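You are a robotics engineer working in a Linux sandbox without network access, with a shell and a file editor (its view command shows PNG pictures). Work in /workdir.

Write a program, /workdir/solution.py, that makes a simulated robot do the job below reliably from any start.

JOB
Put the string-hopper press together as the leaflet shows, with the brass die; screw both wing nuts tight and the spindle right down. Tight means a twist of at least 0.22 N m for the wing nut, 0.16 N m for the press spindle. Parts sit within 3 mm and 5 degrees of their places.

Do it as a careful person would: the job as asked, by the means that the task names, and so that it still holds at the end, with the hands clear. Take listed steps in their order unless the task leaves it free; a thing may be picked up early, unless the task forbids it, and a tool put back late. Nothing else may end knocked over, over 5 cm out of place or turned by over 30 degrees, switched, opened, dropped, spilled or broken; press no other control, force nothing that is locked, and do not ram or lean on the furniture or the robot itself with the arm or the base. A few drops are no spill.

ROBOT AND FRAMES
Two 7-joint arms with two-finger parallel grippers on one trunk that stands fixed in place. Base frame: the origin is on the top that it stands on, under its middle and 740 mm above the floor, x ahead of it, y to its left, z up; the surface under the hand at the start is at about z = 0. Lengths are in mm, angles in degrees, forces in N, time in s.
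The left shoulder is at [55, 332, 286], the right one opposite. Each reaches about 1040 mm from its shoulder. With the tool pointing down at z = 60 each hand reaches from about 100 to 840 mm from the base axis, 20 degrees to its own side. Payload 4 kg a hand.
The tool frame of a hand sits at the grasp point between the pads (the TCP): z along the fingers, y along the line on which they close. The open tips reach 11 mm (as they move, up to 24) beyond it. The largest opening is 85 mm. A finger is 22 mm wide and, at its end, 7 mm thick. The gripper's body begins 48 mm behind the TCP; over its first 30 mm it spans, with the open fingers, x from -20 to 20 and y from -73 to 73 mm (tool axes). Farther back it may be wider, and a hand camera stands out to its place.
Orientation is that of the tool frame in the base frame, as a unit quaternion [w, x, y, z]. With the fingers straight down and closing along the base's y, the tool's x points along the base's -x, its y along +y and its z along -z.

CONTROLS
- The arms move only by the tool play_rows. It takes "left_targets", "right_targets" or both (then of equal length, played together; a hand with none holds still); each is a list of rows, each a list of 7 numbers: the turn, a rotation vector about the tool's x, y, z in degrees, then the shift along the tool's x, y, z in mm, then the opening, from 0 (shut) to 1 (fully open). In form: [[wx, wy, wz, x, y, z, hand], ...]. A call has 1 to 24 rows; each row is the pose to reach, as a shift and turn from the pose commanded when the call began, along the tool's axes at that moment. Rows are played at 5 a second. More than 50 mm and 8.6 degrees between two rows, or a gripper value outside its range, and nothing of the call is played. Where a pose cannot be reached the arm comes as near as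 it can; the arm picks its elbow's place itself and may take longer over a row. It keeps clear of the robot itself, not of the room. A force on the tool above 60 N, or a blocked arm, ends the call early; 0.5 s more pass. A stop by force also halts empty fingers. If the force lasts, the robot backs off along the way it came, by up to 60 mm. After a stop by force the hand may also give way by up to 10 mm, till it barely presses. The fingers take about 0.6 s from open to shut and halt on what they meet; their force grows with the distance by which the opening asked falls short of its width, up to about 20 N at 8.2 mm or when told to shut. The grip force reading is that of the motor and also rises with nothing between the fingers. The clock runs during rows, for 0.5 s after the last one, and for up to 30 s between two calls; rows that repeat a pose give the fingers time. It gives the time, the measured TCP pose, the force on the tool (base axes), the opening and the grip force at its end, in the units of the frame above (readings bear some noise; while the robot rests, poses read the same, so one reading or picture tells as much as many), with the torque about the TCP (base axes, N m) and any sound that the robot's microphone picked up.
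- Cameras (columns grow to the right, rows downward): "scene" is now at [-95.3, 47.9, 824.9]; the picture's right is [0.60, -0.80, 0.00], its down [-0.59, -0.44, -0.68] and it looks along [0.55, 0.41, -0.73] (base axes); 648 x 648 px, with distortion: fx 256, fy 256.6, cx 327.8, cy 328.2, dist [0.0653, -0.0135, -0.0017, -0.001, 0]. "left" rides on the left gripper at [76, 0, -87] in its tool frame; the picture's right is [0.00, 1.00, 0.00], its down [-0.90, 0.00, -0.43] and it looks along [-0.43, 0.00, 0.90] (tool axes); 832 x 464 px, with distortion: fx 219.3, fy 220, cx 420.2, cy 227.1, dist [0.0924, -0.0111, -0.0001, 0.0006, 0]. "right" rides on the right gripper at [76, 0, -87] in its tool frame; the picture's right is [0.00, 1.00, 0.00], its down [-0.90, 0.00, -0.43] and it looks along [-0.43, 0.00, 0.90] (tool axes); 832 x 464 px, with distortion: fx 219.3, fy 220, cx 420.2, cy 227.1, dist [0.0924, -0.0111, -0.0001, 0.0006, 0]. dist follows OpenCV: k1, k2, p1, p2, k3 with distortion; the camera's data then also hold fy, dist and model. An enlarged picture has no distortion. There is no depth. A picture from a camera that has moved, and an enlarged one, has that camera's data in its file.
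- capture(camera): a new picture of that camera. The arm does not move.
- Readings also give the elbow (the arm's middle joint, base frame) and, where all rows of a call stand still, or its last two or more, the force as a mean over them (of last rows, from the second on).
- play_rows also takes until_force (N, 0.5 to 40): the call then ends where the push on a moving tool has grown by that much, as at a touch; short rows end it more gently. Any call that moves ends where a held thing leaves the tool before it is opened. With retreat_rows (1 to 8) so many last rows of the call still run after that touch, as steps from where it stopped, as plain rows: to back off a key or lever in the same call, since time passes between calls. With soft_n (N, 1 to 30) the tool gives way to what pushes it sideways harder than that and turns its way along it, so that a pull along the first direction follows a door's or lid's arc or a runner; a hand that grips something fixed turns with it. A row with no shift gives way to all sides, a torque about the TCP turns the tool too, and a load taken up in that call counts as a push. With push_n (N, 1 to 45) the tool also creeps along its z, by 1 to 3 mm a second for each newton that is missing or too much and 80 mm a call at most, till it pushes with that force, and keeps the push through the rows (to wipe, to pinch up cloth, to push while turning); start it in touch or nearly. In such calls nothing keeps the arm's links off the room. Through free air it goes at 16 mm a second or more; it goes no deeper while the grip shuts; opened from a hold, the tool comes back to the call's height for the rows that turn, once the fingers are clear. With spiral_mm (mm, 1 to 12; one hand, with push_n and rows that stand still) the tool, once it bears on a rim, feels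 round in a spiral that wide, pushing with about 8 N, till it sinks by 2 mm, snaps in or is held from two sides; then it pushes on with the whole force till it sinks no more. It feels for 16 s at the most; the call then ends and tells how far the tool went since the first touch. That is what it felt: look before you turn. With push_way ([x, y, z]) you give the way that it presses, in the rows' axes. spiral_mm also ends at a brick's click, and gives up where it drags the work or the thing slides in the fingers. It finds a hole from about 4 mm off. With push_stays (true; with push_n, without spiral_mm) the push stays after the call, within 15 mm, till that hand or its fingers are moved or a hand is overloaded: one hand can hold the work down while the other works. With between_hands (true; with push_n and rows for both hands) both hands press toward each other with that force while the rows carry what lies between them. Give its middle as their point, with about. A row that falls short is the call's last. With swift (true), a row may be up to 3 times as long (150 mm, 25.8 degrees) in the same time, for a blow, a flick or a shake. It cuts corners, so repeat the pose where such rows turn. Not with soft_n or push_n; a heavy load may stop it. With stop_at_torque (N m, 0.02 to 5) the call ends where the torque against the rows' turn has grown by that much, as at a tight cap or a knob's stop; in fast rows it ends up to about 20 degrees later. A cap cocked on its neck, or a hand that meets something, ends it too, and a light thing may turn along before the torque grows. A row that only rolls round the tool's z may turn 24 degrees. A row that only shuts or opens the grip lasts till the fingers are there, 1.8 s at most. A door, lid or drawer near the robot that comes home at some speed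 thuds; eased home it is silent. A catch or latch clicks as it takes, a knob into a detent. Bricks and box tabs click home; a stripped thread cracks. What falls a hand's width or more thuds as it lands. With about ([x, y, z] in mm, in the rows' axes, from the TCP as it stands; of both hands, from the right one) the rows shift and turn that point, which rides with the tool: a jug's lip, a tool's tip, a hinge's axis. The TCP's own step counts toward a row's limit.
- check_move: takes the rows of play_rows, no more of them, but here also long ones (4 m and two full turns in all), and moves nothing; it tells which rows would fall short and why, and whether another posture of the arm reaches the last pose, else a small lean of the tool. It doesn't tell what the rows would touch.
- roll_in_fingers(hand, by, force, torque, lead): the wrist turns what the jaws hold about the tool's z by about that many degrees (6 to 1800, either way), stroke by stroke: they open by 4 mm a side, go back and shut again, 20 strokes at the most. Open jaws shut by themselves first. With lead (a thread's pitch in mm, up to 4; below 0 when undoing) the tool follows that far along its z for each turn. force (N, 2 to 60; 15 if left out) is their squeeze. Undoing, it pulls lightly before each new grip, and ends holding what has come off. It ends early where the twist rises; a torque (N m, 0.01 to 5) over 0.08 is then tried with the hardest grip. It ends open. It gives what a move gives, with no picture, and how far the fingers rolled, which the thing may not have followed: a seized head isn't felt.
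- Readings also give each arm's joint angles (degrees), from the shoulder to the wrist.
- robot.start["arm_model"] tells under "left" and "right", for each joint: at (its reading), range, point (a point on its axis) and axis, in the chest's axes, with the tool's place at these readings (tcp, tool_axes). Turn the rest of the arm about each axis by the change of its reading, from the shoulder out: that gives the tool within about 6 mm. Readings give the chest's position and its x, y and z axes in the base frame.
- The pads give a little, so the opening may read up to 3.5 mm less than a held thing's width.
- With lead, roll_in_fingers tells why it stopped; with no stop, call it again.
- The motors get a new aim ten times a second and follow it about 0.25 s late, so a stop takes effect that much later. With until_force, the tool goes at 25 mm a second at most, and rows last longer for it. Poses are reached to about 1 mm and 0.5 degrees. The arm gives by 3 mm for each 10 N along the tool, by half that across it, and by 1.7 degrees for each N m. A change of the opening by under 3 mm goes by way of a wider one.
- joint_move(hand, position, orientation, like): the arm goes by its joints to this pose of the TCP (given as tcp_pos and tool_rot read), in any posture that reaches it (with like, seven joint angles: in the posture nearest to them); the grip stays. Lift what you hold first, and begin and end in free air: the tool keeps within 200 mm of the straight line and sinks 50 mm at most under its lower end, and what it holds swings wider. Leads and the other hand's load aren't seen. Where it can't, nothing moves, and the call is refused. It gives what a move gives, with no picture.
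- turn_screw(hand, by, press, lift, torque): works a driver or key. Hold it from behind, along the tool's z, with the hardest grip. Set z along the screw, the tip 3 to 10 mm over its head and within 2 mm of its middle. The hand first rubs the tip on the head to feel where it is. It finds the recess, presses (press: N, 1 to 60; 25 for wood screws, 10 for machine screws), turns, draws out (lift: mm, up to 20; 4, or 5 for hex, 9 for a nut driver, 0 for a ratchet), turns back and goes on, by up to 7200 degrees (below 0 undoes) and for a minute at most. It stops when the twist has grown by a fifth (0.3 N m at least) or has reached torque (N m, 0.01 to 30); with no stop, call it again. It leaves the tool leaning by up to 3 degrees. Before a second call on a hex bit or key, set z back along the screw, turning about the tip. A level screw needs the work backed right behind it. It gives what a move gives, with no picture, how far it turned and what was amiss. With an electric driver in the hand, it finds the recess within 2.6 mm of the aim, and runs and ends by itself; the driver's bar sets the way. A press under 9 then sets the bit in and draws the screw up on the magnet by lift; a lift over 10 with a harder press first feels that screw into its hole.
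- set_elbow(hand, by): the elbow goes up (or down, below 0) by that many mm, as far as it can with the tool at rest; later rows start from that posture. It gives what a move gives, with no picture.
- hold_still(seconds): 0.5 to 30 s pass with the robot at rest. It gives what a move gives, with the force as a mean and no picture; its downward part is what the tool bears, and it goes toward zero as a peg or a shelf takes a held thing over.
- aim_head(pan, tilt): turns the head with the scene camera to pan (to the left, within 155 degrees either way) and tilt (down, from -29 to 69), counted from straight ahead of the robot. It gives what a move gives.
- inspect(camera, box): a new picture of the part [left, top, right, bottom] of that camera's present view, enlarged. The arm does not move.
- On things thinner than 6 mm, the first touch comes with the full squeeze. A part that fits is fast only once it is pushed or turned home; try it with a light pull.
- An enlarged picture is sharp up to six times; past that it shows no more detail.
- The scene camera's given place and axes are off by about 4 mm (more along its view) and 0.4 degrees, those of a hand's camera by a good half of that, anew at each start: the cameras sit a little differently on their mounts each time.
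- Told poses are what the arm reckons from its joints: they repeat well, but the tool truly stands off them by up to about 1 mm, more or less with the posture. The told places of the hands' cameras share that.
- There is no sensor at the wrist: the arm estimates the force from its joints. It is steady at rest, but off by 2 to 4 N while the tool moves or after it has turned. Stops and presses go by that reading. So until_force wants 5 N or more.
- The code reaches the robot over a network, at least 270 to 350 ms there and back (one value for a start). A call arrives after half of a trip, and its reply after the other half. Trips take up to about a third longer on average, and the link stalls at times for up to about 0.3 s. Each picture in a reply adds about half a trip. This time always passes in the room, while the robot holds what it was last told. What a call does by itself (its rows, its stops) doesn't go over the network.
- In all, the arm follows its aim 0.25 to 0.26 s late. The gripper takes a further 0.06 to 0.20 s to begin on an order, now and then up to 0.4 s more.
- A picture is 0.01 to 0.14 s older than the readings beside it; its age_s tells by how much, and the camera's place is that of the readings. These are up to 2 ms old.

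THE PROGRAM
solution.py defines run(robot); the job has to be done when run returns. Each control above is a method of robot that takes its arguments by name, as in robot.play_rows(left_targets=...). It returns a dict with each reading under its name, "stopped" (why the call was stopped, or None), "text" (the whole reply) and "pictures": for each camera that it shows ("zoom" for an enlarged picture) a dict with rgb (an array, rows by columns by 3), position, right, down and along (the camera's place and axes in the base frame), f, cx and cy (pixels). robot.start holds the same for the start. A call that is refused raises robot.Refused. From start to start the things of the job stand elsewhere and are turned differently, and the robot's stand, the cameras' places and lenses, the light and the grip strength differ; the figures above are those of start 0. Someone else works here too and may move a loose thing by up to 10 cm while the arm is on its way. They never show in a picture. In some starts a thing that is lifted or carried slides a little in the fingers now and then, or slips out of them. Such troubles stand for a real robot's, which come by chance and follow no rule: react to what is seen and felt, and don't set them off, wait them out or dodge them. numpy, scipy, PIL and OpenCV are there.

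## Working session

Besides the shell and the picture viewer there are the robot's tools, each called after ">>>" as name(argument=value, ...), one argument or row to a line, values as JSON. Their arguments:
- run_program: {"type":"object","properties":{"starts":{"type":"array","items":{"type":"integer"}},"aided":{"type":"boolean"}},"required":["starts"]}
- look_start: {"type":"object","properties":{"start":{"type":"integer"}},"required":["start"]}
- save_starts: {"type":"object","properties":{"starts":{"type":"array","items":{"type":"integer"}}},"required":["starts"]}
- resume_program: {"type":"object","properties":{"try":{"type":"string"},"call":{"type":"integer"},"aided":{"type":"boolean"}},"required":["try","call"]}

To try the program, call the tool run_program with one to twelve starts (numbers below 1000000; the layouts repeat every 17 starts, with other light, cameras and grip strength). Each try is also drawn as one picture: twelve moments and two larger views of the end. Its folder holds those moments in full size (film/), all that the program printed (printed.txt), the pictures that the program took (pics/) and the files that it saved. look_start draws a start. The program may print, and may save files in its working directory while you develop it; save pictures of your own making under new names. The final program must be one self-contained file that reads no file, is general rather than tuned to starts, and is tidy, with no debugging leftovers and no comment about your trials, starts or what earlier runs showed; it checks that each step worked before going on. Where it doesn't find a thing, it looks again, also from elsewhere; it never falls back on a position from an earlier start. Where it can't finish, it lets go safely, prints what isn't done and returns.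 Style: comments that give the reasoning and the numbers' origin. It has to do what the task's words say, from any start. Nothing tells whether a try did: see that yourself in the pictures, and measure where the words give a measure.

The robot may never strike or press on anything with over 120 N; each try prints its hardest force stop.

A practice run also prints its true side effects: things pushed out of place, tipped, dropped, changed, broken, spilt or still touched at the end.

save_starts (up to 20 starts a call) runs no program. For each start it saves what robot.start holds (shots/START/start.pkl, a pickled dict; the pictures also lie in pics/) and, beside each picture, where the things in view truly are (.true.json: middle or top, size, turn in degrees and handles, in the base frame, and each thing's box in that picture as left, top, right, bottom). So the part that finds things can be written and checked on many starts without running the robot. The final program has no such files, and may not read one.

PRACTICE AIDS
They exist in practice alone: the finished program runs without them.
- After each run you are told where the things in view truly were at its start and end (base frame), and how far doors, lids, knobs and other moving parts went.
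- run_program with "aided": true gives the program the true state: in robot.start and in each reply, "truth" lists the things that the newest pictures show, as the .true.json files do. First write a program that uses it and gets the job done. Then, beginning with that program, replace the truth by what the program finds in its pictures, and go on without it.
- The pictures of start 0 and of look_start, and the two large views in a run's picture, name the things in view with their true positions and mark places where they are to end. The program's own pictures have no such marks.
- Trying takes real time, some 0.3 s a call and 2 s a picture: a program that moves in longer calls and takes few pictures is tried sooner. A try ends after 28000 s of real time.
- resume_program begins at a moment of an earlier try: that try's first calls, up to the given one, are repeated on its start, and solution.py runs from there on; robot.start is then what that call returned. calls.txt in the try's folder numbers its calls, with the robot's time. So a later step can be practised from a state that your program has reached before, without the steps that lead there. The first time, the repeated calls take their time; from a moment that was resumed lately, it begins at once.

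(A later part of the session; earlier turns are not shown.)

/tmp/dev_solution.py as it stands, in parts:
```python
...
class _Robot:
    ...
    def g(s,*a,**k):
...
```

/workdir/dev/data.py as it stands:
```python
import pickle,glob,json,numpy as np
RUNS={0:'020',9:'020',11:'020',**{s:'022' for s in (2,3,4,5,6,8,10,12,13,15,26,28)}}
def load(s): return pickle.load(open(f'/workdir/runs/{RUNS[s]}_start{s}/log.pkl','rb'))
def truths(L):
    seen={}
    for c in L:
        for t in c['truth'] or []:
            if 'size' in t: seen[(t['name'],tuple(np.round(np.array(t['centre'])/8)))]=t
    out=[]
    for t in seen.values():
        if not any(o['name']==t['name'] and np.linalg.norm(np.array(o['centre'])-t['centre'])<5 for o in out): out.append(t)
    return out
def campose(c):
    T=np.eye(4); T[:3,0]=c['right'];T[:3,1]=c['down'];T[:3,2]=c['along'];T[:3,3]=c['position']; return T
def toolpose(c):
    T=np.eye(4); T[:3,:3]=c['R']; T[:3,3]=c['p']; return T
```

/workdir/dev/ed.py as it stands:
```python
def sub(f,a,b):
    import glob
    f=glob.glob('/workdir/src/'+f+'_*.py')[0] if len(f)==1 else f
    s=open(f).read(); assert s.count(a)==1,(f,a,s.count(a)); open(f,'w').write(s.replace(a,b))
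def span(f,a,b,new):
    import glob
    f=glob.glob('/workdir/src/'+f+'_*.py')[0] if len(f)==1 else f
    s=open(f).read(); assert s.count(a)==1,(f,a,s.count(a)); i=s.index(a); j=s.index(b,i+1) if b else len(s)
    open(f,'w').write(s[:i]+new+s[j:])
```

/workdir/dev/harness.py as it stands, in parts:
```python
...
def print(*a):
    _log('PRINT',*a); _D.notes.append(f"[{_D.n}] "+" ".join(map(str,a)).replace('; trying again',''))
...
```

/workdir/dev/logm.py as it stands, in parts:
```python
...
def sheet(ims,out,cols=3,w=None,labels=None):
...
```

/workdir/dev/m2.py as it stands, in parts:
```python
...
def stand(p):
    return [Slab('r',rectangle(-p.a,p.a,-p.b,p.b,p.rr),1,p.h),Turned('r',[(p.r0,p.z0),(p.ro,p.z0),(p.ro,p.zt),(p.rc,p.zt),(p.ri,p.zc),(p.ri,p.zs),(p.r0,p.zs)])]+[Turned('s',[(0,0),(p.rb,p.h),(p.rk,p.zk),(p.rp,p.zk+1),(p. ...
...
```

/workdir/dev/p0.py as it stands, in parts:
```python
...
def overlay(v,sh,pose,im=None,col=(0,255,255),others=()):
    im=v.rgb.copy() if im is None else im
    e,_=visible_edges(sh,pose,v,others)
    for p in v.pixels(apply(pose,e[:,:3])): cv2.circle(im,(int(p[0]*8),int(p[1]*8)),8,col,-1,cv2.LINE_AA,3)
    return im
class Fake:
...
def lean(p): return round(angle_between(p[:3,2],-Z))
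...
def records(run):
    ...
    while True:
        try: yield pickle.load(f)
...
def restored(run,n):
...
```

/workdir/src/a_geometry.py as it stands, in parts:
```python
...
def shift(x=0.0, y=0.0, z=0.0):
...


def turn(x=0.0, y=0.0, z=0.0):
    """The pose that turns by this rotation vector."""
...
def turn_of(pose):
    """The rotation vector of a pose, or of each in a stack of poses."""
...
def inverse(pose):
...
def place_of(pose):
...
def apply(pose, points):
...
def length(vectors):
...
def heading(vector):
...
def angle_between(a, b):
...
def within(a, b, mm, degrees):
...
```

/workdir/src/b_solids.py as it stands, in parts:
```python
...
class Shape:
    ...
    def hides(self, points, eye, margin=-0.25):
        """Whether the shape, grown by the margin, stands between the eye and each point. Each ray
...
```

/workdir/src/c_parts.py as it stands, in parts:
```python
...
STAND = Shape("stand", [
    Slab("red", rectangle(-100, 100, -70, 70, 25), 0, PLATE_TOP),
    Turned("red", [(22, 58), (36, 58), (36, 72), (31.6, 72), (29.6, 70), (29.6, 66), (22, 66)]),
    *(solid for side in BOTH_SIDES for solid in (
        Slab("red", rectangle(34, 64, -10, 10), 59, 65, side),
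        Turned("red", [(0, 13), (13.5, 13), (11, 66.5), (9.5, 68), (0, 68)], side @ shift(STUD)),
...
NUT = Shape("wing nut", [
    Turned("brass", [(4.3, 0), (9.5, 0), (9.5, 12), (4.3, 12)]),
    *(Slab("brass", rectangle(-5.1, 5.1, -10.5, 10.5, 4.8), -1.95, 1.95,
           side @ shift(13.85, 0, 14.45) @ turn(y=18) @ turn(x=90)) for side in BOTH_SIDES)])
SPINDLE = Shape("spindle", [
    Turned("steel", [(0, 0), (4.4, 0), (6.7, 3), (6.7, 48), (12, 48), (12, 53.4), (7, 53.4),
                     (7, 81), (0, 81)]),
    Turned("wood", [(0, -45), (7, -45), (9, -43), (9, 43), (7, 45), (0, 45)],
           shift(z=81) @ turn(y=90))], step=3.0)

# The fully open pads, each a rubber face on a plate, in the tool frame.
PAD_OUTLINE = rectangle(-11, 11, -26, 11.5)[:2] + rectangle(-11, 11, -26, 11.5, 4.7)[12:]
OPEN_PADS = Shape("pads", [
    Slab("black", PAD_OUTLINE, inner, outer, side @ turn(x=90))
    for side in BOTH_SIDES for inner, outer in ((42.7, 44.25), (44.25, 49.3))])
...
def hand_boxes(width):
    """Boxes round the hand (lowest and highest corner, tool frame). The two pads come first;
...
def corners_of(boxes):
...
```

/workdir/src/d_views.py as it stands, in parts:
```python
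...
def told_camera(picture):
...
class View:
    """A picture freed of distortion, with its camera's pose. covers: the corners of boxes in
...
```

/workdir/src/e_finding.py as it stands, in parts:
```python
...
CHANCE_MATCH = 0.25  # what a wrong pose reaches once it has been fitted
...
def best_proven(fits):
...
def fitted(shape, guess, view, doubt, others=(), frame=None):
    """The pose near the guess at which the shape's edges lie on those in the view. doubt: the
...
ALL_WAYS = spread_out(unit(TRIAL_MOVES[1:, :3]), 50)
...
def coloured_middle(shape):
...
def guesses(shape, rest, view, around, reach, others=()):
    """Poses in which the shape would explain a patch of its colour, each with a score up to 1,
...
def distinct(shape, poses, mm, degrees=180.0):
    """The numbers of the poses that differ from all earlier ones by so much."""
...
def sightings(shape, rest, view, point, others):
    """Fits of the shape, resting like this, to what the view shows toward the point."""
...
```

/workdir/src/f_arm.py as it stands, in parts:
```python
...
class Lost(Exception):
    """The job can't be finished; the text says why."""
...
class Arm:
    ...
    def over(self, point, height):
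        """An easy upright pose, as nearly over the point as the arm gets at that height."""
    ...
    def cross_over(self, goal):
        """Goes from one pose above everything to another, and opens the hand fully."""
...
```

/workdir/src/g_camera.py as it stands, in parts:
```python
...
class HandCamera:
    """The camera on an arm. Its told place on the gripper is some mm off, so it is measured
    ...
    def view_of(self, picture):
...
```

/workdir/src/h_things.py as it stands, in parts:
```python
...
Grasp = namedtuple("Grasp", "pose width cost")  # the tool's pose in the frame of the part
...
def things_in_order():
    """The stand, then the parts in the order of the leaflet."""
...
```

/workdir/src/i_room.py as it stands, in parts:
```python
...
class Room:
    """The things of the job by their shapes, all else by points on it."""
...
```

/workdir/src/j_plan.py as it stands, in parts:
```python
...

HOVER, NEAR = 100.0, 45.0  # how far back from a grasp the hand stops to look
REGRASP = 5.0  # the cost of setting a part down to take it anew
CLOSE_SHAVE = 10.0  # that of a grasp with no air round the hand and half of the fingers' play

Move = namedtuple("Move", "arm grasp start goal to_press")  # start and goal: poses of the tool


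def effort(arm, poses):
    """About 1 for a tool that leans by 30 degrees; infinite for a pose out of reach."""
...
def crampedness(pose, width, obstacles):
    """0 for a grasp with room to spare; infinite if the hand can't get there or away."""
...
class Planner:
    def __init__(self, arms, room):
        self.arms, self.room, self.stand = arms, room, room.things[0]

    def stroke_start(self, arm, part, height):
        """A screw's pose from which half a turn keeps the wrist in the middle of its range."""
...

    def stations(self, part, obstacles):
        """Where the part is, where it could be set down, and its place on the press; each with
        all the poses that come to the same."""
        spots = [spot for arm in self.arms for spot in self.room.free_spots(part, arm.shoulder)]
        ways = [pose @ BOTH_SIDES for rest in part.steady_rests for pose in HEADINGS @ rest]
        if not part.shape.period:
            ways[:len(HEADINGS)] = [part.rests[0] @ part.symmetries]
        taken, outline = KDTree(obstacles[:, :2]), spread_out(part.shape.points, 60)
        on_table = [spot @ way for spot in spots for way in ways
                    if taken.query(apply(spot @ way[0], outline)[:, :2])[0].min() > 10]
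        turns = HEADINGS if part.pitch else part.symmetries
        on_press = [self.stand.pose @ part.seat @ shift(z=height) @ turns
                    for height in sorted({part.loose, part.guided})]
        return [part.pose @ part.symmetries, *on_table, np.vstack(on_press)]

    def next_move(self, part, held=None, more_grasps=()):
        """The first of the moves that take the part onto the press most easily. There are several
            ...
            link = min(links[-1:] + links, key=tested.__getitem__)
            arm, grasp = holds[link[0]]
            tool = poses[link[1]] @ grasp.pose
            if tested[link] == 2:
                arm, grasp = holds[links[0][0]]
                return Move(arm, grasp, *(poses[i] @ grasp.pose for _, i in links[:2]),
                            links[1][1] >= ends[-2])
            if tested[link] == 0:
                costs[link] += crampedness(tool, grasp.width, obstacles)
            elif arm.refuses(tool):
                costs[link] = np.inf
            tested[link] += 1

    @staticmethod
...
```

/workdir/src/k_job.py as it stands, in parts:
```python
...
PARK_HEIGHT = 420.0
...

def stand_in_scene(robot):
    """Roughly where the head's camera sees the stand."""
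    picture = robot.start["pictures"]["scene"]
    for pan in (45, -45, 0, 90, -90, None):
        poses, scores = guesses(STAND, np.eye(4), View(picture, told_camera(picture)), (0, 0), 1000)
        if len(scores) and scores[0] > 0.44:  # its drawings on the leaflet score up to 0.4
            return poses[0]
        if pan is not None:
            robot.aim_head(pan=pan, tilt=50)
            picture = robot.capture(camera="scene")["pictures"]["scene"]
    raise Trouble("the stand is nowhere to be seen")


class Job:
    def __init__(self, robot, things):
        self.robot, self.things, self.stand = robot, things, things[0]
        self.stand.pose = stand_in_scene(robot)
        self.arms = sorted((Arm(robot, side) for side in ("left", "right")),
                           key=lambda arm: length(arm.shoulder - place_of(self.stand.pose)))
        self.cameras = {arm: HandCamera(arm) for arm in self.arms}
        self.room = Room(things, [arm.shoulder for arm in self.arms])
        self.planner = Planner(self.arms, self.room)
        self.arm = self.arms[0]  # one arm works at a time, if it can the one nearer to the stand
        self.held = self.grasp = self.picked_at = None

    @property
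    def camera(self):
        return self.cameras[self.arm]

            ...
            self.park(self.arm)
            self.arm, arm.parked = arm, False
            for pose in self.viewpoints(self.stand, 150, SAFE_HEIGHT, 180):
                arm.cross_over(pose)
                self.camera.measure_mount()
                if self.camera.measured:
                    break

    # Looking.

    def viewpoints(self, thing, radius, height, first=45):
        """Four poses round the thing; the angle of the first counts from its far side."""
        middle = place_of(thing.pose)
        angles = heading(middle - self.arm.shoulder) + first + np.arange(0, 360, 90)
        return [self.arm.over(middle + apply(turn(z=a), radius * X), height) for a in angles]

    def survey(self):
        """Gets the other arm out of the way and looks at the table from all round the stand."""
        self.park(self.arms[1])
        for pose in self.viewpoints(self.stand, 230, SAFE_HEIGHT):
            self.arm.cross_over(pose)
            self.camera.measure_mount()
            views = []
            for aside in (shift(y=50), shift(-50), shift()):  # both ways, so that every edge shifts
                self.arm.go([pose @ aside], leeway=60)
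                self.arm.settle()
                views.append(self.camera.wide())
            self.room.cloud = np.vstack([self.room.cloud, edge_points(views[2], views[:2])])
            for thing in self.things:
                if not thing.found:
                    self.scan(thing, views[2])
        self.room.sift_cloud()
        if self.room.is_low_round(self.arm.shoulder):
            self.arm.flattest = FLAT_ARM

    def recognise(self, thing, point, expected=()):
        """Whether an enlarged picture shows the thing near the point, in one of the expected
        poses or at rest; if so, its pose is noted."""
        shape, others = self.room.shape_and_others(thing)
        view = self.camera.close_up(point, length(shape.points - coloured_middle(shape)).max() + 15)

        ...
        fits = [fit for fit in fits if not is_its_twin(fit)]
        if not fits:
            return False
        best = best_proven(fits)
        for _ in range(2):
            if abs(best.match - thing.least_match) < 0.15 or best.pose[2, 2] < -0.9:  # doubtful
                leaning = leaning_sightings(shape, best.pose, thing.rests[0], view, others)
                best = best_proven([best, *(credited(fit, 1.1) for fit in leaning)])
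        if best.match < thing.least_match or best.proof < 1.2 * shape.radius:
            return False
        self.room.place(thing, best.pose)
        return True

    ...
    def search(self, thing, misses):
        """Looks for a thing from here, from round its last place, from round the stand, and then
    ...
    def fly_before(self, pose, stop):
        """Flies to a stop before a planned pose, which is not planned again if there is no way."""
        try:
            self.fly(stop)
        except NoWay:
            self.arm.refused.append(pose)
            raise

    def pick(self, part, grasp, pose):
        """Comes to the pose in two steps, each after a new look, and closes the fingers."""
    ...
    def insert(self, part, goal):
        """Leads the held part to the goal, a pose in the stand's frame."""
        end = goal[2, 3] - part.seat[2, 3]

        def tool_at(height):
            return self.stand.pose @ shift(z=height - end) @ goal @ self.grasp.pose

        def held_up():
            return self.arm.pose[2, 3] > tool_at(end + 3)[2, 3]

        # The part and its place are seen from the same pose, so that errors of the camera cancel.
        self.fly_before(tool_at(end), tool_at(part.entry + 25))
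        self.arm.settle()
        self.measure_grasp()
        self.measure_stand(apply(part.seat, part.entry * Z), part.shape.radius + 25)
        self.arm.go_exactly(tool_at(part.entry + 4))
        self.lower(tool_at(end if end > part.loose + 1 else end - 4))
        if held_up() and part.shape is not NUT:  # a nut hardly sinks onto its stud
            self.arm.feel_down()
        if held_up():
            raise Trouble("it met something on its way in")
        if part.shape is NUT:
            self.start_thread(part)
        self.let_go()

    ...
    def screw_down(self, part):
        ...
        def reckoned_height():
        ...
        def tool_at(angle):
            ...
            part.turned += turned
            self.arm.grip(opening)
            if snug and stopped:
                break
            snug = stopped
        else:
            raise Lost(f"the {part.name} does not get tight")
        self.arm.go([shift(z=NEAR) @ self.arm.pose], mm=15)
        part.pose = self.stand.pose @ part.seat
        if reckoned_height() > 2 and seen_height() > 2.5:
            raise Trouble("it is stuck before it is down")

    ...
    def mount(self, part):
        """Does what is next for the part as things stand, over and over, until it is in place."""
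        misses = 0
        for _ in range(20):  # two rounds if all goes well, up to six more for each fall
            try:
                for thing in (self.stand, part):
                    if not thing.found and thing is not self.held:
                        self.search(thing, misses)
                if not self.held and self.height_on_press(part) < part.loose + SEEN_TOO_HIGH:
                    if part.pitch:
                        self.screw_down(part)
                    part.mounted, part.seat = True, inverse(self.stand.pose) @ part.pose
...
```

View /workdir/pics/m.png

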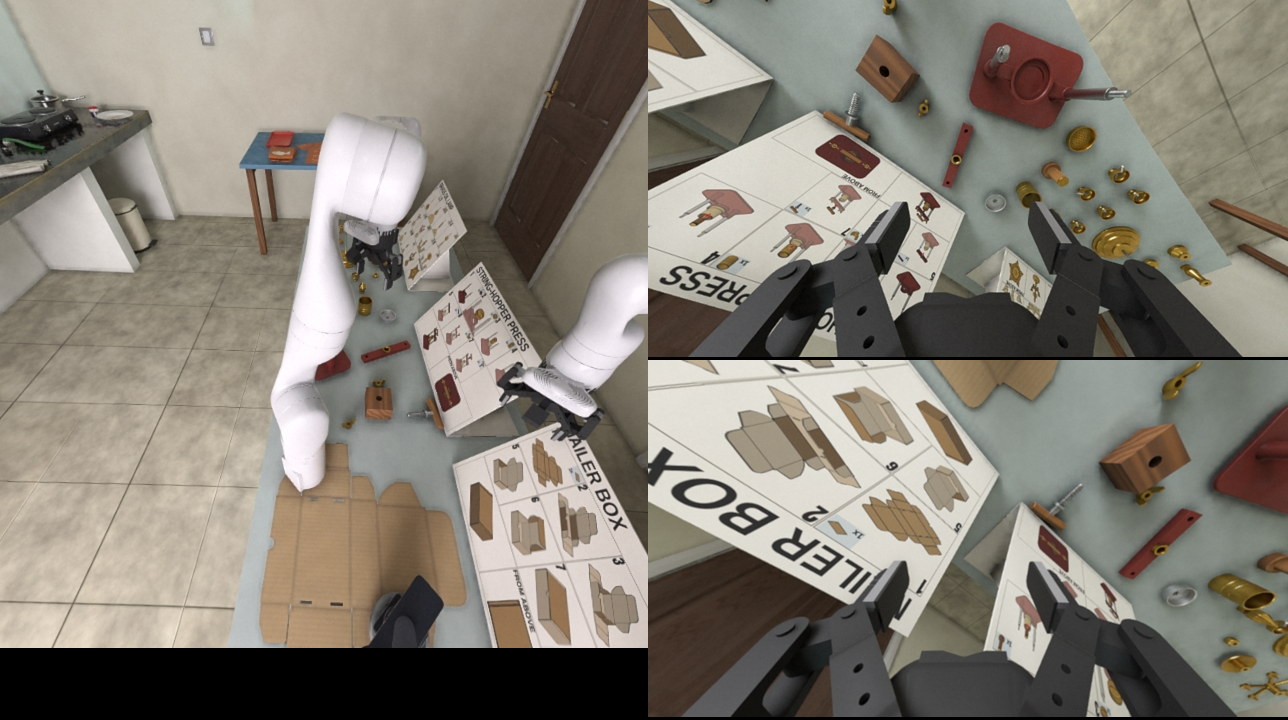

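>>> save_starts(
  starts=[18,200,201,202,203,204,205,206,207,208,209,210,211,212,213,214,215,216,217,218],
)

```text
shots/18: start.pkl, pics/000_scene.true.json, pics/000_right.true.json, pics/000_left.true.json
shots/200: start.pkl, pics/000_scene.true.json, pics/000_right.true.json, pics/000_left.true.json
shots/201: start.pkl, pics/000_scene.true.json, pics/000_right.true.json, pics/000_left.true.json
shots/202: start.pkl, pics/000_scene.true.json, pics/000_right.true.json, pics/000_left.true.json
start 203: the simulator could not run this start; take another
shots/204: start.pkl, pics/000_scene.true.json, pics/000_right.true.json, pics/000_left.true.json
shots/205: start.pkl, pics/000_scene.true.json, pics/000_right.true.json, pics/000_left.true.json
start 206: the simulator could not run this start; take another
shots/207: start.pkl, pics/000_scene.true.json, pics/000_right.true.json, pics/000_left.true.json
shots/208: start.pkl, pics/000_scene.true.json, pics/000_right.true.json, pics/000_left.true.json
shots/209: start.pkl, pics/000_scene.true.json, pics/000_right.true.json, pics/000_left.true.json
start 210: the simulator could not run this start; take another
shots/211: start.pkl, pics/000_scene.true.json, pics/000_right.true.json, pics/000_left.true.json
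shots/212: start.pkl, pics/000_scene.true.json, pics/000_right.true.json, pics/000_left.true.json
shots/213: start.pkl, pics/000_scene.true.json, pics/000_right.true.json, pics/000_left.true.json
shots/214: start.pkl, pics/000_scene.true.json, pics/000_right.true.json, pics/000_left.true.json
shots/215: start.pkl, pics/000_scene.true.json, pics/000_right.true.json, pics/000_left.true.json
shots/216: start.pkl, pics/000_scene.true.json, pics/000_right.true.json, pics/000_left.true.json
shots/217: start.pkl, pics/000_scene.true.json, pics/000_right.true.json, pics/000_left.true.json
start 218: the simulator could not run this start; take another
```

```bash
cd /workdir; ls runs/034_start114/pics/*.png | sed 's/.*\///; s/.png//' | tr '\n' ' ' | cut -c700-; cat dev/logm.py | head -30
```

```text
21_zoom 224_zoom 234_zoom 235_zoom 245_zoom 252_zoom 256_zoom 265_zoom 266_zoom 274_zoom 275_left 276_zoom 277_zoom 278_zoom 279_zoom 281_zoom 287_zoom 298_zoom 301_zoom 317_zoom 325_zoom 328_zoom 338_zoom 339_zoom 349_zoom 355_zoom 357_zoom 446_zoom 449_zoom 467_zoom 474_zoom 477_zoom 488_zoom 489_left 490_zoom 501_zoom 504_zoom 521_zoom 533_zoom 537_zoom 551_zoom 552_left 553_zoom 560_zoom 563_zoom 574_zoom 575_zoom 585_zoom 590_zoom 592_zoom 657_zoom 660_zoom 664_zoom 665_left 666_zoom 667_zoom 668_zoom 669_zoom 670_zoom 678_zoom 688_zoom 691_zoom 701_zoom 710_zoom 713_zoom 725_zoom 735_zoom 738_zoom 748_zoom 749_zoom 753_zoom 754_left 755_zoom 756_zoom 763_zoom 771_zoom 772_zoom 781_zoom 788_zoom 789_zoom 798_zoom 817_zoom 827_zoom 830_zoom 840_zoom 849_zoom 852_zoom 863_zoom 872_zoom 875_zoom 885_zoom 886_left 887_zoom 888_zoom 889_zoom 890_zoom 891_zoom 897_zoom 898_left 899_zoom 900_zoom 901_zoom 902_zoom 903_zoom 910_zoom 919_zoom 922_zoom 932_zoom 933_zoom 937_zoom 938_left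 939_zoom 946_zoom 953_zoom 954_zoom 964_zoom 971_zoom 972_zoom 981_zoom 999_zoom 
import pickle,sys,numpy as np
from PIL import Image,ImageDraw
def sheet(ims,out,cols=3,w=None,labels=None):
    ims=[Image.fromarray(i) for i in ims]
    w=w or min(832,1980//cols)
    ims=[i.resize((w,int(i.height*w/i.width)),Image.LANCZOS) if i.width!=w else i for i in ims]
    h=max(i.height for i in ims)
    W=Image.new('RGB',(w*cols,h*((len(ims)+cols-1)//cols)))
    for k,i in enumerate(ims):
        if labels: ImageDraw.Draw(i).text((3,3),str(labels[k]),fill=(255,255,0))
        W.paste(i,(w*(k%cols),h*(k//cols)))
    W.save(out)
if __name__=='__main__':
    L=pickle.load(open(sys.argv[1]+'/log.pkl','rb'))
    a=sys.argv[2].split('x')
    idx=eval(sys.argv[3]) if len(sys.argv)>3 else range(len(L))
    sheet([L[i]['rgb'] for i in idx],'/workdir/pics/m.png',int(a[0]),int(a[1]) if len(a)>1 else None,[f"{i} {L[i]['tag']}" for i in idx])
```

```bash
cd /workdir; cat > dev/pv.py <<'E'
# pv.py COLS WIDTH run n,n,n : the tool's own saved pictures
import sys,glob; sys.path.insert(0,'/workdir/dev')
from PIL import Image,ImageDraw
cols,w=int(sys.argv[1]),int(sys.argv[2]); ns=sys.argv[4].split(','); h=int(w*.8)
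W=Image.new('RGB',(w*cols,h*((len(ns)+cols-1)//cols)))
for k,n in enumerate(ns):
    i=Image.open(glob.glob(f'/workdir/runs/{sys.argv[3]}/pics/{int(n):03d}_*.png')[0]).convert('RGB'); i.thumbnail((w,h),Image.LANCZOS); ImageDraw.Draw(i).text((3,3),n,fill=(255,255,0)); W.paste(i,(w*(k%cols),h*(k//cols)))
W.save('/workdir/pics/m.png')
E
python3 dev/pv.py 4 400 034_start114 670,678,688,691,701,735,738,748,749,753,755,772
```

```text
(no output)
```

View /workdir/pics/m.png

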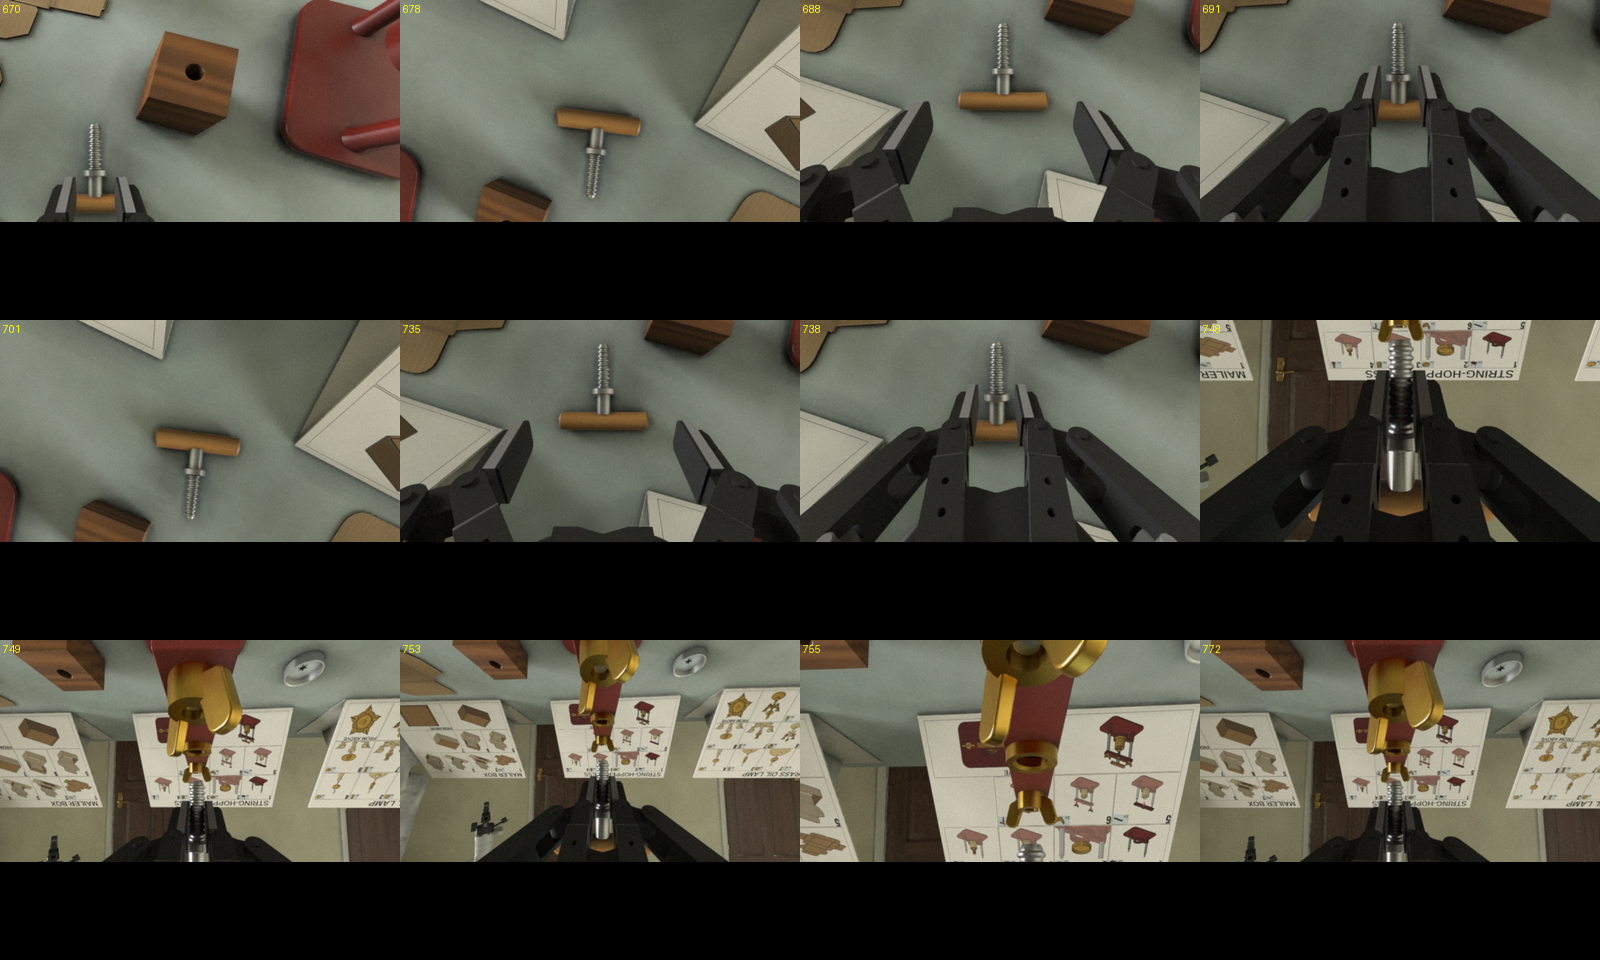

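```bash
cd /workdir; cat > dev/t0.py <<'E'
# views from the tool's own saved pictures
exec(open('/workdir/dev/p0.py').read())
import json
def tpic(run,n):
    f=glob.glob(f'/workdir/runs/{run}/pics/{n}_*.png' if isinstance(n,str) and n.isdigit() else f'/workdir/runs/{run}/pics/{n}.png' if isinstance(n,str) else f'/workdir/runs/{run}/pics/{n:03d}_*.png')[0]
    return {**json.load(open(f[:-4]+'.json')),'rgb':np.ascontiguousarray(cv2.imread(f)[...,::-1])}
_a=Arm(Fake(),'left'); TOLD=inverse(_a.pose)@told_camera(Fake.start['pictures']['left'])
def tmount(run):
    f=sorted(glob.glob(f'/workdir/runs/{run}/pics/*_zoom.png'))[0].split('/')[-1][:-4]
    view=View(tpic(run,f),TOLD)
    pads=max((fitted(OPEN_PADS,shift(*5*way),view,[3,3,4,.2,.2,.2]) for way in (0*Z,*ALL_WAYS[:6])),key=lambda f:f.match)
    print('pads',f,place_of(pads.pose),turn_of(pads.pose),pads.match)
    return inverse(pads.pose)@TOLD
def tview(run,n,mount,width):
    p=tpic(run,n); tool=told_camera(p)@inverse(TOLD); v=View(p,tool@mount,apply(tool,corners_of(hand_boxes(width)[:10]))); v.tool=tool; return v
def ps(p): return f"{place_of(p)} h{heading(p[:,0]):.1f} l{angle_between(p[:3,2],Z):.1f}"
def fs(f): return f"{ps(f.pose)} m{f.match:.2f} s{f.seen:.2f} p{f.proof:.0f}"
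E
cat > /tmp/a.py <<'E'
exec(open('/workdir/dev/t0.py').read())
run='034_start114'; M=tmount(run)
true=shift(346,208,13)@turn(z=61)@turn(x=95.6)@shift(z=-45); ims=[]
prev=true
for n,w in ((657,54),(660,32),(678,85),(688,85),(691,32),(701,85),(710,85),(713,32),(725,85),(735,85),(738,32)):
    v=tview(run,n,M,w)
    a=fitted(SPINDLE,prev,v,[1.5,1.5,2,1,1,5]); b=fitted(SPINDLE,prev,v,[1,1,.7,.7,.7,1.5])
    c=sightings(SPINDLE,things_in_order()[-1].rests[0],v,apply(true,coloured_middle(SPINDLE)),[]) if w>40 else []
    print(n,'exp',fs(a),'| stay',fs(b),'|',fs(best_proven(c)) if c else '')
    if c: prev=best_proven(c).pose
    if n in(688,691): ims.append(overlay(v,SPINDLE,b.pose))
sheet(ims,'/workdir/pics/m.png',2,832)
E
python3 /tmp/a.py
```

```text
pads 008_zoom [-0.7 -0.2 -0.1] [-0.1 -0.   0.1] 0.7212347952534034
657 exp [306.1 229.8  18.1] h61.4 l95.8 m0.48 s0.81 p92 | stay [306.1 229.8  17.7] h61.4 l95.7 m0.48 s0.81 p91 | [305.3 227.7  21.2] h61.3 l97.6 m0.42 s0.83 p70
660 exp [306.4 229.7  17.7] h61.1 l97.0 m0.41 s0.65 p47 | stay [306.  229.6  21.1] h61.3 l97.8 m0.35 s0.65 p30 | 
678 exp [305.5 228.5  19.6] h61.4 l97.0 m0.54 s1.00 p134 | stay [305.5 228.4  20.8] h61.4 l97.4 m0.54 s1.00 p133 | [305.5 228.9  16.1] h61.4 l95.4 m0.54 s1.00 p136
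688 exp [306.  230.   16.6] h61.4 l95.6 m0.57 s1.00 p148 | stay [305.9 230.   16.4] h61.4 l95.5 m0.57 s1.00 p148 | [306.  229.9  17.2] h61.4 l96.0 m0.57 s1.00 p147
691 exp [306.3 229.9  16.3] h61.1 l96.2 m0.39 s0.65 p42 | stay [306.2 229.8  16.9] h61.3 l96.3 m0.38 s0.65 p40 | 
701 exp [305.5 229.   17. ] h61.4 l95.8 m0.55 s1.00 p141 | stay [305.5 229.   17.1] h61.4 l95.9 m0.55 s1.00 p141 | [305.6 229.3  16.8] h61.4 l95.6 m0.55 s1.00 p136
710 exp [306.2 230.1  16.8] h61.4 l95.9 m0.55 s1.00 p138 | stay [306.2 230.1  16.8] h61.4 l95.8 m0.54 s1.00 p136 | [306.2 229.9  17.6] h61.2 l96.3 m0.54 s1.00 p136
713 exp [306.4 230.   16.3] h61.1 l96.1 m0.41 s0.65 p49 | stay [306.3 230.   17.2] h61.2 l96.4 m0.38 s0.65 p40 | 
725 exp [305.2 229.1  16.6] h61.5 l96.4 m0.49 s1.00 p118 | stay [305.1 228.9  17.3] h61.5 l96.5 m0.50 s1.00 p125 | [305.  228.6  17.5] h61.6 l96.3 m0.51 s1.00 p130
735 exp [306.3 229.8  17.5] h61.5 l96.3 m0.50 s1.00 p115 | stay [306.3 229.7  17.6] h61.5 l96.4 m0.50 s1.00 p117 | [306.3 229.8  17.5] h61.4 l96.3 m0.51 s1.00 p118
738 exp [306.4 229.9  16.6] h61.1 l95.9 m0.39 s0.64 p42 | stay [306.4 229.9  17.3] h61.2 l96.3 m0.39 s0.64 p42 | 
```

View /workdir/pics/m.png

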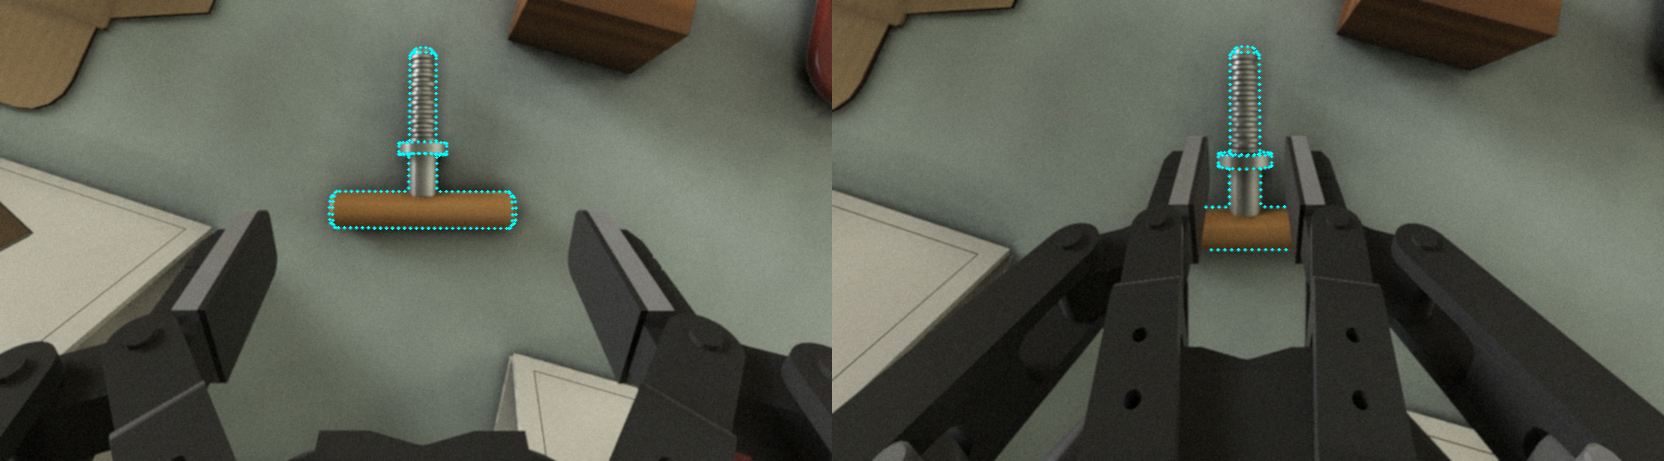

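```bash
cd /workdir; cat > /tmp/a.py <<'E'
exec(open('/workdir/dev/t0.py').read())
for d in sorted(glob.glob('/workdir/shots/*'),key=lambda d:int(d.split('/')[-1])):
    st=pickle.load(open(d+'/start.pkl','rb')); T=None
    for c in ('scene','left','right'):
        j=json.load(open(f'{d}/pics/000_{c}.true.json')); j=j if isinstance(j,list) else j.get('things',j)
        for t in j:
            if t['name']=='press stand': T=np.array(t['centre'])
    out=[]
    for c in ('scene','left','right'):
        p=st['pictures'][c]; cam=told_camera(p)
        v=View(p,cam,() if c=='scene' else apply(cam@inverse(TOLD),corners_of(hand_boxes(85)[:10])))
        poses,scores=guesses(STAND,np.eye(4),v,(0,0),1000); o=[]
        for i in itertools.islice(distinct(STAND,poses[scores>0.2],150),2):
            f=fitted(STAND,poses[i],v,[7,7,3,.5,.5,5])
            o.append(f"{'T' if T is not None and length((place_of(poses[i])-T)[:2])<70 else 'F'}{scores[i]:.2f}/{f.match:.2f}")
        out.append(' '.join(o).ljust(22))
    print(d.split('/')[-1].ljust(4),'|'.join(out),*[np.array(st[s+'_tcp_pos']).astype(int) for s in('left','right')],st['head pan, tilt'],flush=True)
E
python3 /tmp/a.py
```

```text
0    T0.79/0.44            |T0.65/0.37 F0.36/0.17 |T0.85/0.45             [168 662 349] [368  72 345] [36.5, 47.1]
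2    T0.86/0.42            |T0.90/0.54 F0.35/0.10 |T0.80/0.55 F0.24/0.05  [428 460 369] [369  65 303] [32.6, 57.6]
3    T0.82/0.44 F0.23/0.07 |T0.63/0.40 F0.23/0.07 |T0.86/0.53             [168 662 327] [373  49 328] [48.8, 52.7]
4    T0.86/0.40            |T0.35/0.12            |                       [459   0 369] [ 476 -581  275] [-28.6, 68.8]
5    T0.55/0.11 F0.40/0.09 |T0.93/0.57 F0.39/0.08 |T0.45/0.13 F0.41/0.10  [435 451 342] [376  11 295] [45.2, 57.0]
6    T0.84/0.45 F0.34/0.09 |T0.90/0.47 F0.45/0.09 |T0.51/0.14 F0.23/0.08  [419 624 278] [373  43 270] [30.8, 46.6]
8    T0.81/0.43 F0.38/0.14 |F0.35/0.24            |T0.89/0.53 F0.38/0.18  [ 73 804 294] [370  67 370] [39.5, 47.2]
9    T0.60/0.15            |                      |T0.41/0.14             [451 -84 300] [ 413 -455  317] [-43.1, 59.3]
10   T0.69/0.30 F0.24/0.06 |T0.79/0.37 F0.34/0.32 |T0.44/0.61 F0.35/0.07  [207 781 306] [375  20 346] [51.7, 56.0]
11   T0.81/0.48 F0.35/0.16 |T0.59/0.48 F0.23/0.15 |T0.85/0.57 F0.24/0.16  [168 662 344] [376   0 341] [53.8, 44.2]
12   T0.76/0.36 F0.30/0.08 |T0.91/0.50 F0.30/0.10 |T0.58/0.49 F0.21/0.13  [384 495 316] [375   3 276] [45.4, 52.6]
13   T0.63/0.18            |T0.84/0.54            |T0.58/0.58             [419 466 366] [373  48 283] [44.8, 48.5]
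15   T0.85/0.37 F0.29/0.07 |T0.78/0.44 F0.35/0.06 |T0.57/0.58 F0.29/0.06  [168 662 334] [370  67 300] [29.5, 51.5]
17   T0.80/0.40 F0.27/0.09 |T0.70/0.41 F0.42/0.12 |T0.48/0.13 F0.31/0.08  [164 653 354] [376   5 304] [52.2, 45.7]
18   F0.36/0.07 F0.25/0.06 |T0.95/0.51 F0.31/0.07 |F0.40/0.13 F0.34/0.08  [424 477 325] [374  36 273] [47.8, 45.7]
19   T0.81/0.36 F0.31/0.06 |T0.92/0.53 F0.35/0.08 |T0.79/0.57             [402 480 310] [375  17 276] [44.3, 47.4]
21   T0.81/0.44            |T0.40/0.32            |                       [457 -43 372] [ 434 -614  272] [-26.3, 67.6]
26   T0.57/0.26 F0.21/0.06 |F0.24/0.10            |                       [456 -57 372] [ 484 -528  333] [-49.6, 61.5]
28   T0.84/0.48 F0.38/0.15 |T0.64/0.13 F0.33/0.14 |T0.80/0.52 F0.30/0.09  [207 781 293] [369  71 361] [46.3, 44.6]
38   T0.77/0.47            |T0.41/0.08            |T0.61/0.20             [456 -58 371] [ 380 -480  352] [-26.0, 64.1]
45   T0.84/0.45 F0.39/0.15 |T0.64/0.15 F0.32/0.14 |T0.76/0.53 F0.29/0.12  [205 780 280] [370  63 352] [47.9, 50.6]
200  T0.84/0.43            |T0.57/0.10 F0.40/0.11 |T0.66/0.54 F0.30/0.06  [209 781 289] [375  21 326] [43.0, 58.8]
201  T0.55/0.17 F0.22/0.04 |T0.79/0.42 F0.35/0.06 |T0.48/0.15 F0.33/0.08  [ 67 680 349] [375  27 348] [55.8, 56.3]
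202  T0.74/0.36 F0.34/0.12 |T0.83/0.42 F0.30/0.16 |T0.84/0.48 F0.33/0.06  [168 662 336] [372  49 369] [31.8, 59.8]
204  T0.82/0.42            |T0.61/0.45 F0.49/0.15 |T0.66/0.50 F0.27/0.10  [206 781 269] [373  41 315] [38.8, 56.2]
205  F0.42/0.08 F0.29/0.05 |T0.83/0.53 F0.32/0.10 |T0.45/0.33 F0.34/0.10  [410 474 332] [376  10 339] [37.0, 46.3]
207  T0.81/0.41            |T0.65/0.42 F0.26/0.21 |T0.59/0.61 F0.30/0.07  [168 662 325] [376   2 311] [49.4, 51.8]
208  T0.83/0.48            |T0.42/0.10            |T0.48/0.09             [454 -70 372] [ 419 -497  319] [-34.6, 62.5]
209  T0.80/0.35 F0.33/0.08 |T0.52/0.10 F0.30/0.23 |T0.73/0.52 F0.31/0.09  [207 781 294] [375  19 362] [33.9, 57.3]
211  T0.68/0.27 F0.32/0.10 |T0.82/0.48 F0.32/0.10 |T0.66/0.48             [425 469 360] [375  30 314] [40.8, 50.3]
212  T0.57/0.12 F0.33/0.16 |T0.80/0.52 F0.45/0.10 |F0.35/0.06 F0.32/0.15  [379 477 335] [456  56 262] [54.4, 57.1]
213  T0.56/0.13 F0.31/0.11 |F0.22/0.07            |F0.31/0.08             [456 -52 372] [ 413 -637  285] [-43.9, 67.3]
214  T0.56/0.12 F0.44/0.07 |T0.80/0.49 F0.38/0.19 |T0.55/0.16 F0.38/0.08  [354 510 356] [374  41 362] [38.9, 58.2]
215  T0.77/0.39 F0.39/0.09 |T0.60/0.20 F0.30/0.15 |T0.80/0.50 F0.23/0.07  [205 781 276] [376   9 367] [54.8, 47.5]
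216  T0.75/0.33 F0.34/0.10 |T0.76/0.46 F0.41/0.08 |T0.79/0.46 F0.29/0.19  [474 620 272] [371  52 373] [40.2, 46.0]
217  T0.70/0.35 F0.33/0.18 |T0.86/0.45 F0.32/0.06 |T0.63/0.51 F0.37/0.18  [435 538 333] [373  47 290] [44.6, 45.4]
```

```bash
cd /workdir; cat > /tmp/a.py <<'E'
exec(open('/workdir/dev/t0.py').read())
run='034_start18'
for f in sorted(glob.glob(f'/workdir/runs/{run}/pics/*.png')):
    n=f.split('/')[-1][:-4]
    if 'zoom' in n: continue
    p=tpic(run,n); cam=told_camera(p)
    v=View(p,cam,() if 'scene' in n else apply(cam@inverse(TOLD),corners_of(hand_boxes(85)[:10])))
    poses,scores=guesses(STAND,np.eye(4),v,(0,0),1000)
    if len(scores): print(n,place_of(poses[0])[:2].round(),round(scores[0],2),end='; ')
E
python3 /tmp/a.py
```

```text
000_left [333. 582.] 0.95; 000_right [ 593. -469.] 0.4; 000_scene [366. 469.] 0.36; 002_scene [345. 479.] 0.38; 004_scene [ 885. -428.] 0.45; 016_right [ 792. -720.] 0.35; 020_right [ 730. -657.] 0.33; 024_right [ 782. -647.] 0.36; 039_right [ 802. -814.] 0.33; 043_right [ 751. -626.] 0.37; 046_right [ 792. -699.] 0.37; 067_right [323. 582.] 0.47; 071_right [333. 582.] 0.57; 074_right [334. 593.] 0.37; 088_right [333. 582.] 0.39; 091_right [333. 582.] 0.5; 095_right [303. 583.] 0.36; 106_right [303. 583.] 0.35; 114_right [ 751. -678.] 0.23; 121_right [313. 509.] 0.13; 127_right [ 740. -678.] 0.2; 134_right [ 750. -605.] 0.34; 142_right [ 750. -699.] 0.23; 150_right [ 761. -594.] 0.35; 159_right [ 751. -709.] 0.25; 167_right [323. 749.] 0.1; 174_right [ 781. -730.] 0.34; 182_right [ 781. -730.] 0.36; 191_right [313. 582.] 0.35; 198_right [282. 583.] 0.27; 209_left [501. 426.] 0.19; 249_left [491. 416.] 0.16; 262_left [532. 374.] 0.07; 269_left [490. 458.] 0.2; 276_left [480. 427.] 0.18; 283_left [522. 407.] 0.11; 289_left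 [532. 375.] 0.12; 
```

```bash
cd /workdir; cat > /tmp/e.py <<'E'
import sys; sys.path.insert(0,'/workdir/dev')
from ed import *
span('k','def stand_in_scene','        self.room = Room(','''class Job:
    def __init__(self, robot, things):
        self.robot, self.things, self.stand = robot, things, things[0]
        self.arms = [Arm(robot, "left"), Arm(robot, "right")]
        self.cameras = {arm: HandCamera(arm) for arm in self.arms}
        self.stand.pose = self.spot_stand()
        self.arms.sort(key=lambda arm: length(arm.shoulder - place_of(self.stand.pose)))
''')
sub('k','''    # Looking.

''','''    # Looking.

    def spot_stand(self):
        """Roughly where the stand is, by its colour. An arm may hide it, so all three cameras
        look, and if need be again with the head and both arms turned to other sides."""
        pictures, ahead = self.robot.start["pictures"], self.robot.start["head pan, tilt"][0]
        pose, score = None, 0.5  # reddish wood and the leaflet's drawings come up to that
        for pan in (None, *sorted((0, 45, -45, 90, -90), key=lambda pan: abs(pan - ahead))):
            if pan is not None:
                self.robot.aim_head(pan=pan, tilt=55)
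                for arm in sorted(self.arms, key=lambda arm: -pan * arm.shoulder[1]):  # outer first
                    arm.cross_over(arm.over(arm.shoulder + 330 * turn(z=pan)[:3, 0], PARK_HEIGHT))
                pictures = {key: self.robot.capture(camera=key)["pictures"][key] for key in pictures}
            views = [camera.view_of(pictures[arm.side]) for arm, camera in self.cameras.items()]
            for view in (View(pictures["scene"], told_camera(pictures["scene"])), *views):
                poses, scores = guesses(STAND, np.eye(4), view, (0, 0), 1000)
                if len(scores) and scores[0] > score:
                    pose, score = poses[0], scores[0]
            if score > 0.65:  # in plain view it scores about 0.8
                break
        if pose is None:
            raise Lost("the stand is nowhere to be seen")
        return pose

''')
sub('k','''        if best.match < thing.least_match or best.proof < 1.2 * shape.radius:
            return False
''','''        least_proof = 4 * shape.radius * (thing.least_match - CHANCE_MATCH)  # of half its outline
        if best.match < thing.least_match or best.proof < least_proof:
            return False
''')
sub('k','''        part.pose = self.stand.pose @ part.seat
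        if reckoned''','''        part.pose = tool_at(angle) @ inverse(grasp.pose) @ shift(z=-reckoned_height())
        # It is down if it has had the turns that this takes, or else is seen to be.
        if reckoned''')
sub('k','''            self.arm.refused.append(pose)
            raise
''','''            self.arm.refused.append(pose)
            raise
        self.planner.tried.append(pose)
''')
sub('k','''        misses = 0
        for _ in range(20)''','''        misses, self.planner.tried = 0, []
        for _ in range(20)''')
sub('j','''        self.arms, self.room, self.stand = arms, room, room.things[0]
''','''        self.arms, self.room, self.stand = arms, room, room.things[0]
        self.tried = []  # the poses to which the tool has been sent for the present part
''')
sub('j','''and half of the fingers' play
''','''and half of the fingers' play
BLOCKED_VIEW = 8.0  # that of a pose on the press from which a nut would hide the part's place
SAME_AGAIN = 1.0  # that of each earlier try at a pose: what went wrong once may do so again
''')
sub('j','''                costs[link] += crampedness(tool, grasp.width, obstacles)
''','''                costs[link] += crampedness(tool, grasp.width, obstacles)
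                costs[link] += SAME_AGAIN * sum(within(old, tool, 15, 20) for old in self.tried)
                if link[1] >= ends[-2] and self.view_is_blocked(part, grasp, poses[link[1]]):
                    costs[link] += BLOCKED_VIEW
''')
sub('j','''    def stations(self''','''    def view_is_blocked(self, part, grasp, pose):
        """Whether a nut is within 20 mm of the line of sight as the part hovers over the pose."""
        entry = apply(self.stand.pose @ part.seat, part.entry * Z)
        eye = apply(pose @ grasp.pose, HAND_CAMERA) + (entry[2] + OVER_ENTRY - pose[2, 3]) * Z
        nuts = [inverse(other.pose) for other in self.room.things
                if other.mounted and other.shape is NUT]
        return any(NUT.hides(apply(into, [entry]), apply(into, eye), 20)[0] for into in nuts)

    def stations(self''')
sub('j','''stops to look
''','''stops to look
OVER_ENTRY = 25.0  # and how far above the press it holds a part to look
''')
sub('k','tool_at(part.entry + 25)','tool_at(part.entry + OVER_ENTRY)')
sub('c','''# The fully open pads''','''HAND_CAMERA = (76, 0, -87)  # about where it is told to be, in the tool frame
# The fully open pads''')
E
python3 /tmp/e.py; cat src/*.py | awk 'length>100'; cat > /tmp/a.py <<'E'
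exec(open('/workdir/dev/t0.py').read())
import re
# spindle insertions in earlier logged runs: blocked? stand match; and new plan
for d in sorted(glob.glob('/workdir/runs/03[13]_*')):
    run=d.split('/')[-1]; L=open(d+'/log.txt').read()
    m=list(re.finditer(r'put spindle checkpoint (\d+)',L))
    if not m: continue
    n=int(m[-1][1]); ms=re.search(r'measure_stand -> .*? (m\S+ s\S+ p\S+)',L[m[-1].end():])
    x=[x for x in records(run) if x[0]=='state' and x[1]==n][-1]; s=x[2]
    rb,TH,arms,room,pl=restored(run,n); part=TH[-1]; g=Grasp(*s['grasp']); arm=arms[s['arm']]; out=[]
    for BLOCKED_VIEW in (0,8):
        mv=pl.next_move(part,(arm,g)); pose=mv.goal@inverse(g.pose); eye=apply(inverse(TH[0].pose)@mv.goal,HAND_CAMERA)+(191+25-pose[2,3])*Z
        out.append(f"lean {lean(mv.goal)} eye {eye.round()} {pl.view_is_blocked(part,g,pose)} {mv.to_press} e{effort(arm,mv.goal):.1f}")
    print(run,ms[1],' => '.join(out),flush=True)
E
python3 /tmp/a.py
```

```text
                pictures = {key: self.robot.capture(camera=key)["pictures"][key] for key in pictures}
031_start37 m0.75 s0.25 p377 lean 75 eye [-31. 116. 196.] False True e3.4 => lean 75 eye [-31. 116. 196.] False True e3.4
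031_start39 m0.69 s0.25 p312 lean 75 eye [ 60. 104. 198.] False True e3.9 => lean 75 eye [ 60. 104. 198.] False True e3.9
031_start40 m0.60 s0.51 p555 lean 90 eye [ 49. 140. 298.] False True e8.6 => lean 90 eye [ 49. 140. 298.] False True e8.6
031_start42 m0.51 s0.13 p71 lean 35 eye [-415. -217.  255.] False False e1.5 => lean 35 eye [-415. -217.  255.] False False e1.5
031_start43 m0.60 s0.38 p293 lean 91 eye [-145.   25.  297.] True True e8.8 => lean 46 eye [ 260. -243.  234.] False False e2.1
031_start44 m0.63 s0.33 p370 lean 60 eye [ 64. 113. 233.] False True e2.5 => lean 60 eye [ 64. 113. 233.] False True e2.5
031_start46 m0.76 s0.25 p409 lean 75 eye [-60. 103. 199.] False True e7.2 => lean 75 eye [-60. 103. 199.] False True e7.2
031_start47 m0.78 s0.24 p396 lean 75 eye [-31. 116. 197.] False True e3.4 => lean 75 eye [-31. 116. 197.] False True e3.4
031_start55 m0.62 s0.17 p159 lean 60 eye [ 25.  46. 363.] False True e3.0 => lean 60 eye [ 25.  46. 363.] False True e3.0
031_start62 m0.65 s0.27 p347 lean 90 eye [ 52.  96. 298.] False True e8.7 => lean 90 eye [ 52.  96. 298.] False True e8.7
033_start51 m0.53 s0.14 p104 lean 60 eye [ 14.  50. 361.] False True e3.1 => lean 60 eye [ 14.  50. 361.] False True e3.1
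033_start53 m0.69 s0.25 p308 lean 75 eye [ 61. 103. 198.] False True e3.6 => lean 75 eye [ 61. 103. 198.] False True e3.6
033_start59 m0.54 s0.24 p209 lean 90 eye [-27. 103. 166.] False True e4.6 => lean 90 eye [-27. 103. 166.] False True e4.6
033_start60 m0.61 s0.30 p269 lean 60 eye [110. -64. 231.] False True e2.8 => lean 60 eye [110. -64. 231.] False True e2.8
033_start61 m0.63 s0.33 p386 lean 60 eye [ 33. 122. 231.] False True e2.5 => lean 60 eye [ 33. 122. 231.] False True e2.5
033_start72 m0.72 s0.31 p262 lean 90 eye [115.  -5. 298.] False True e9.3 => lean 90 eye [115.  -5. 298.] False True e9.3
```

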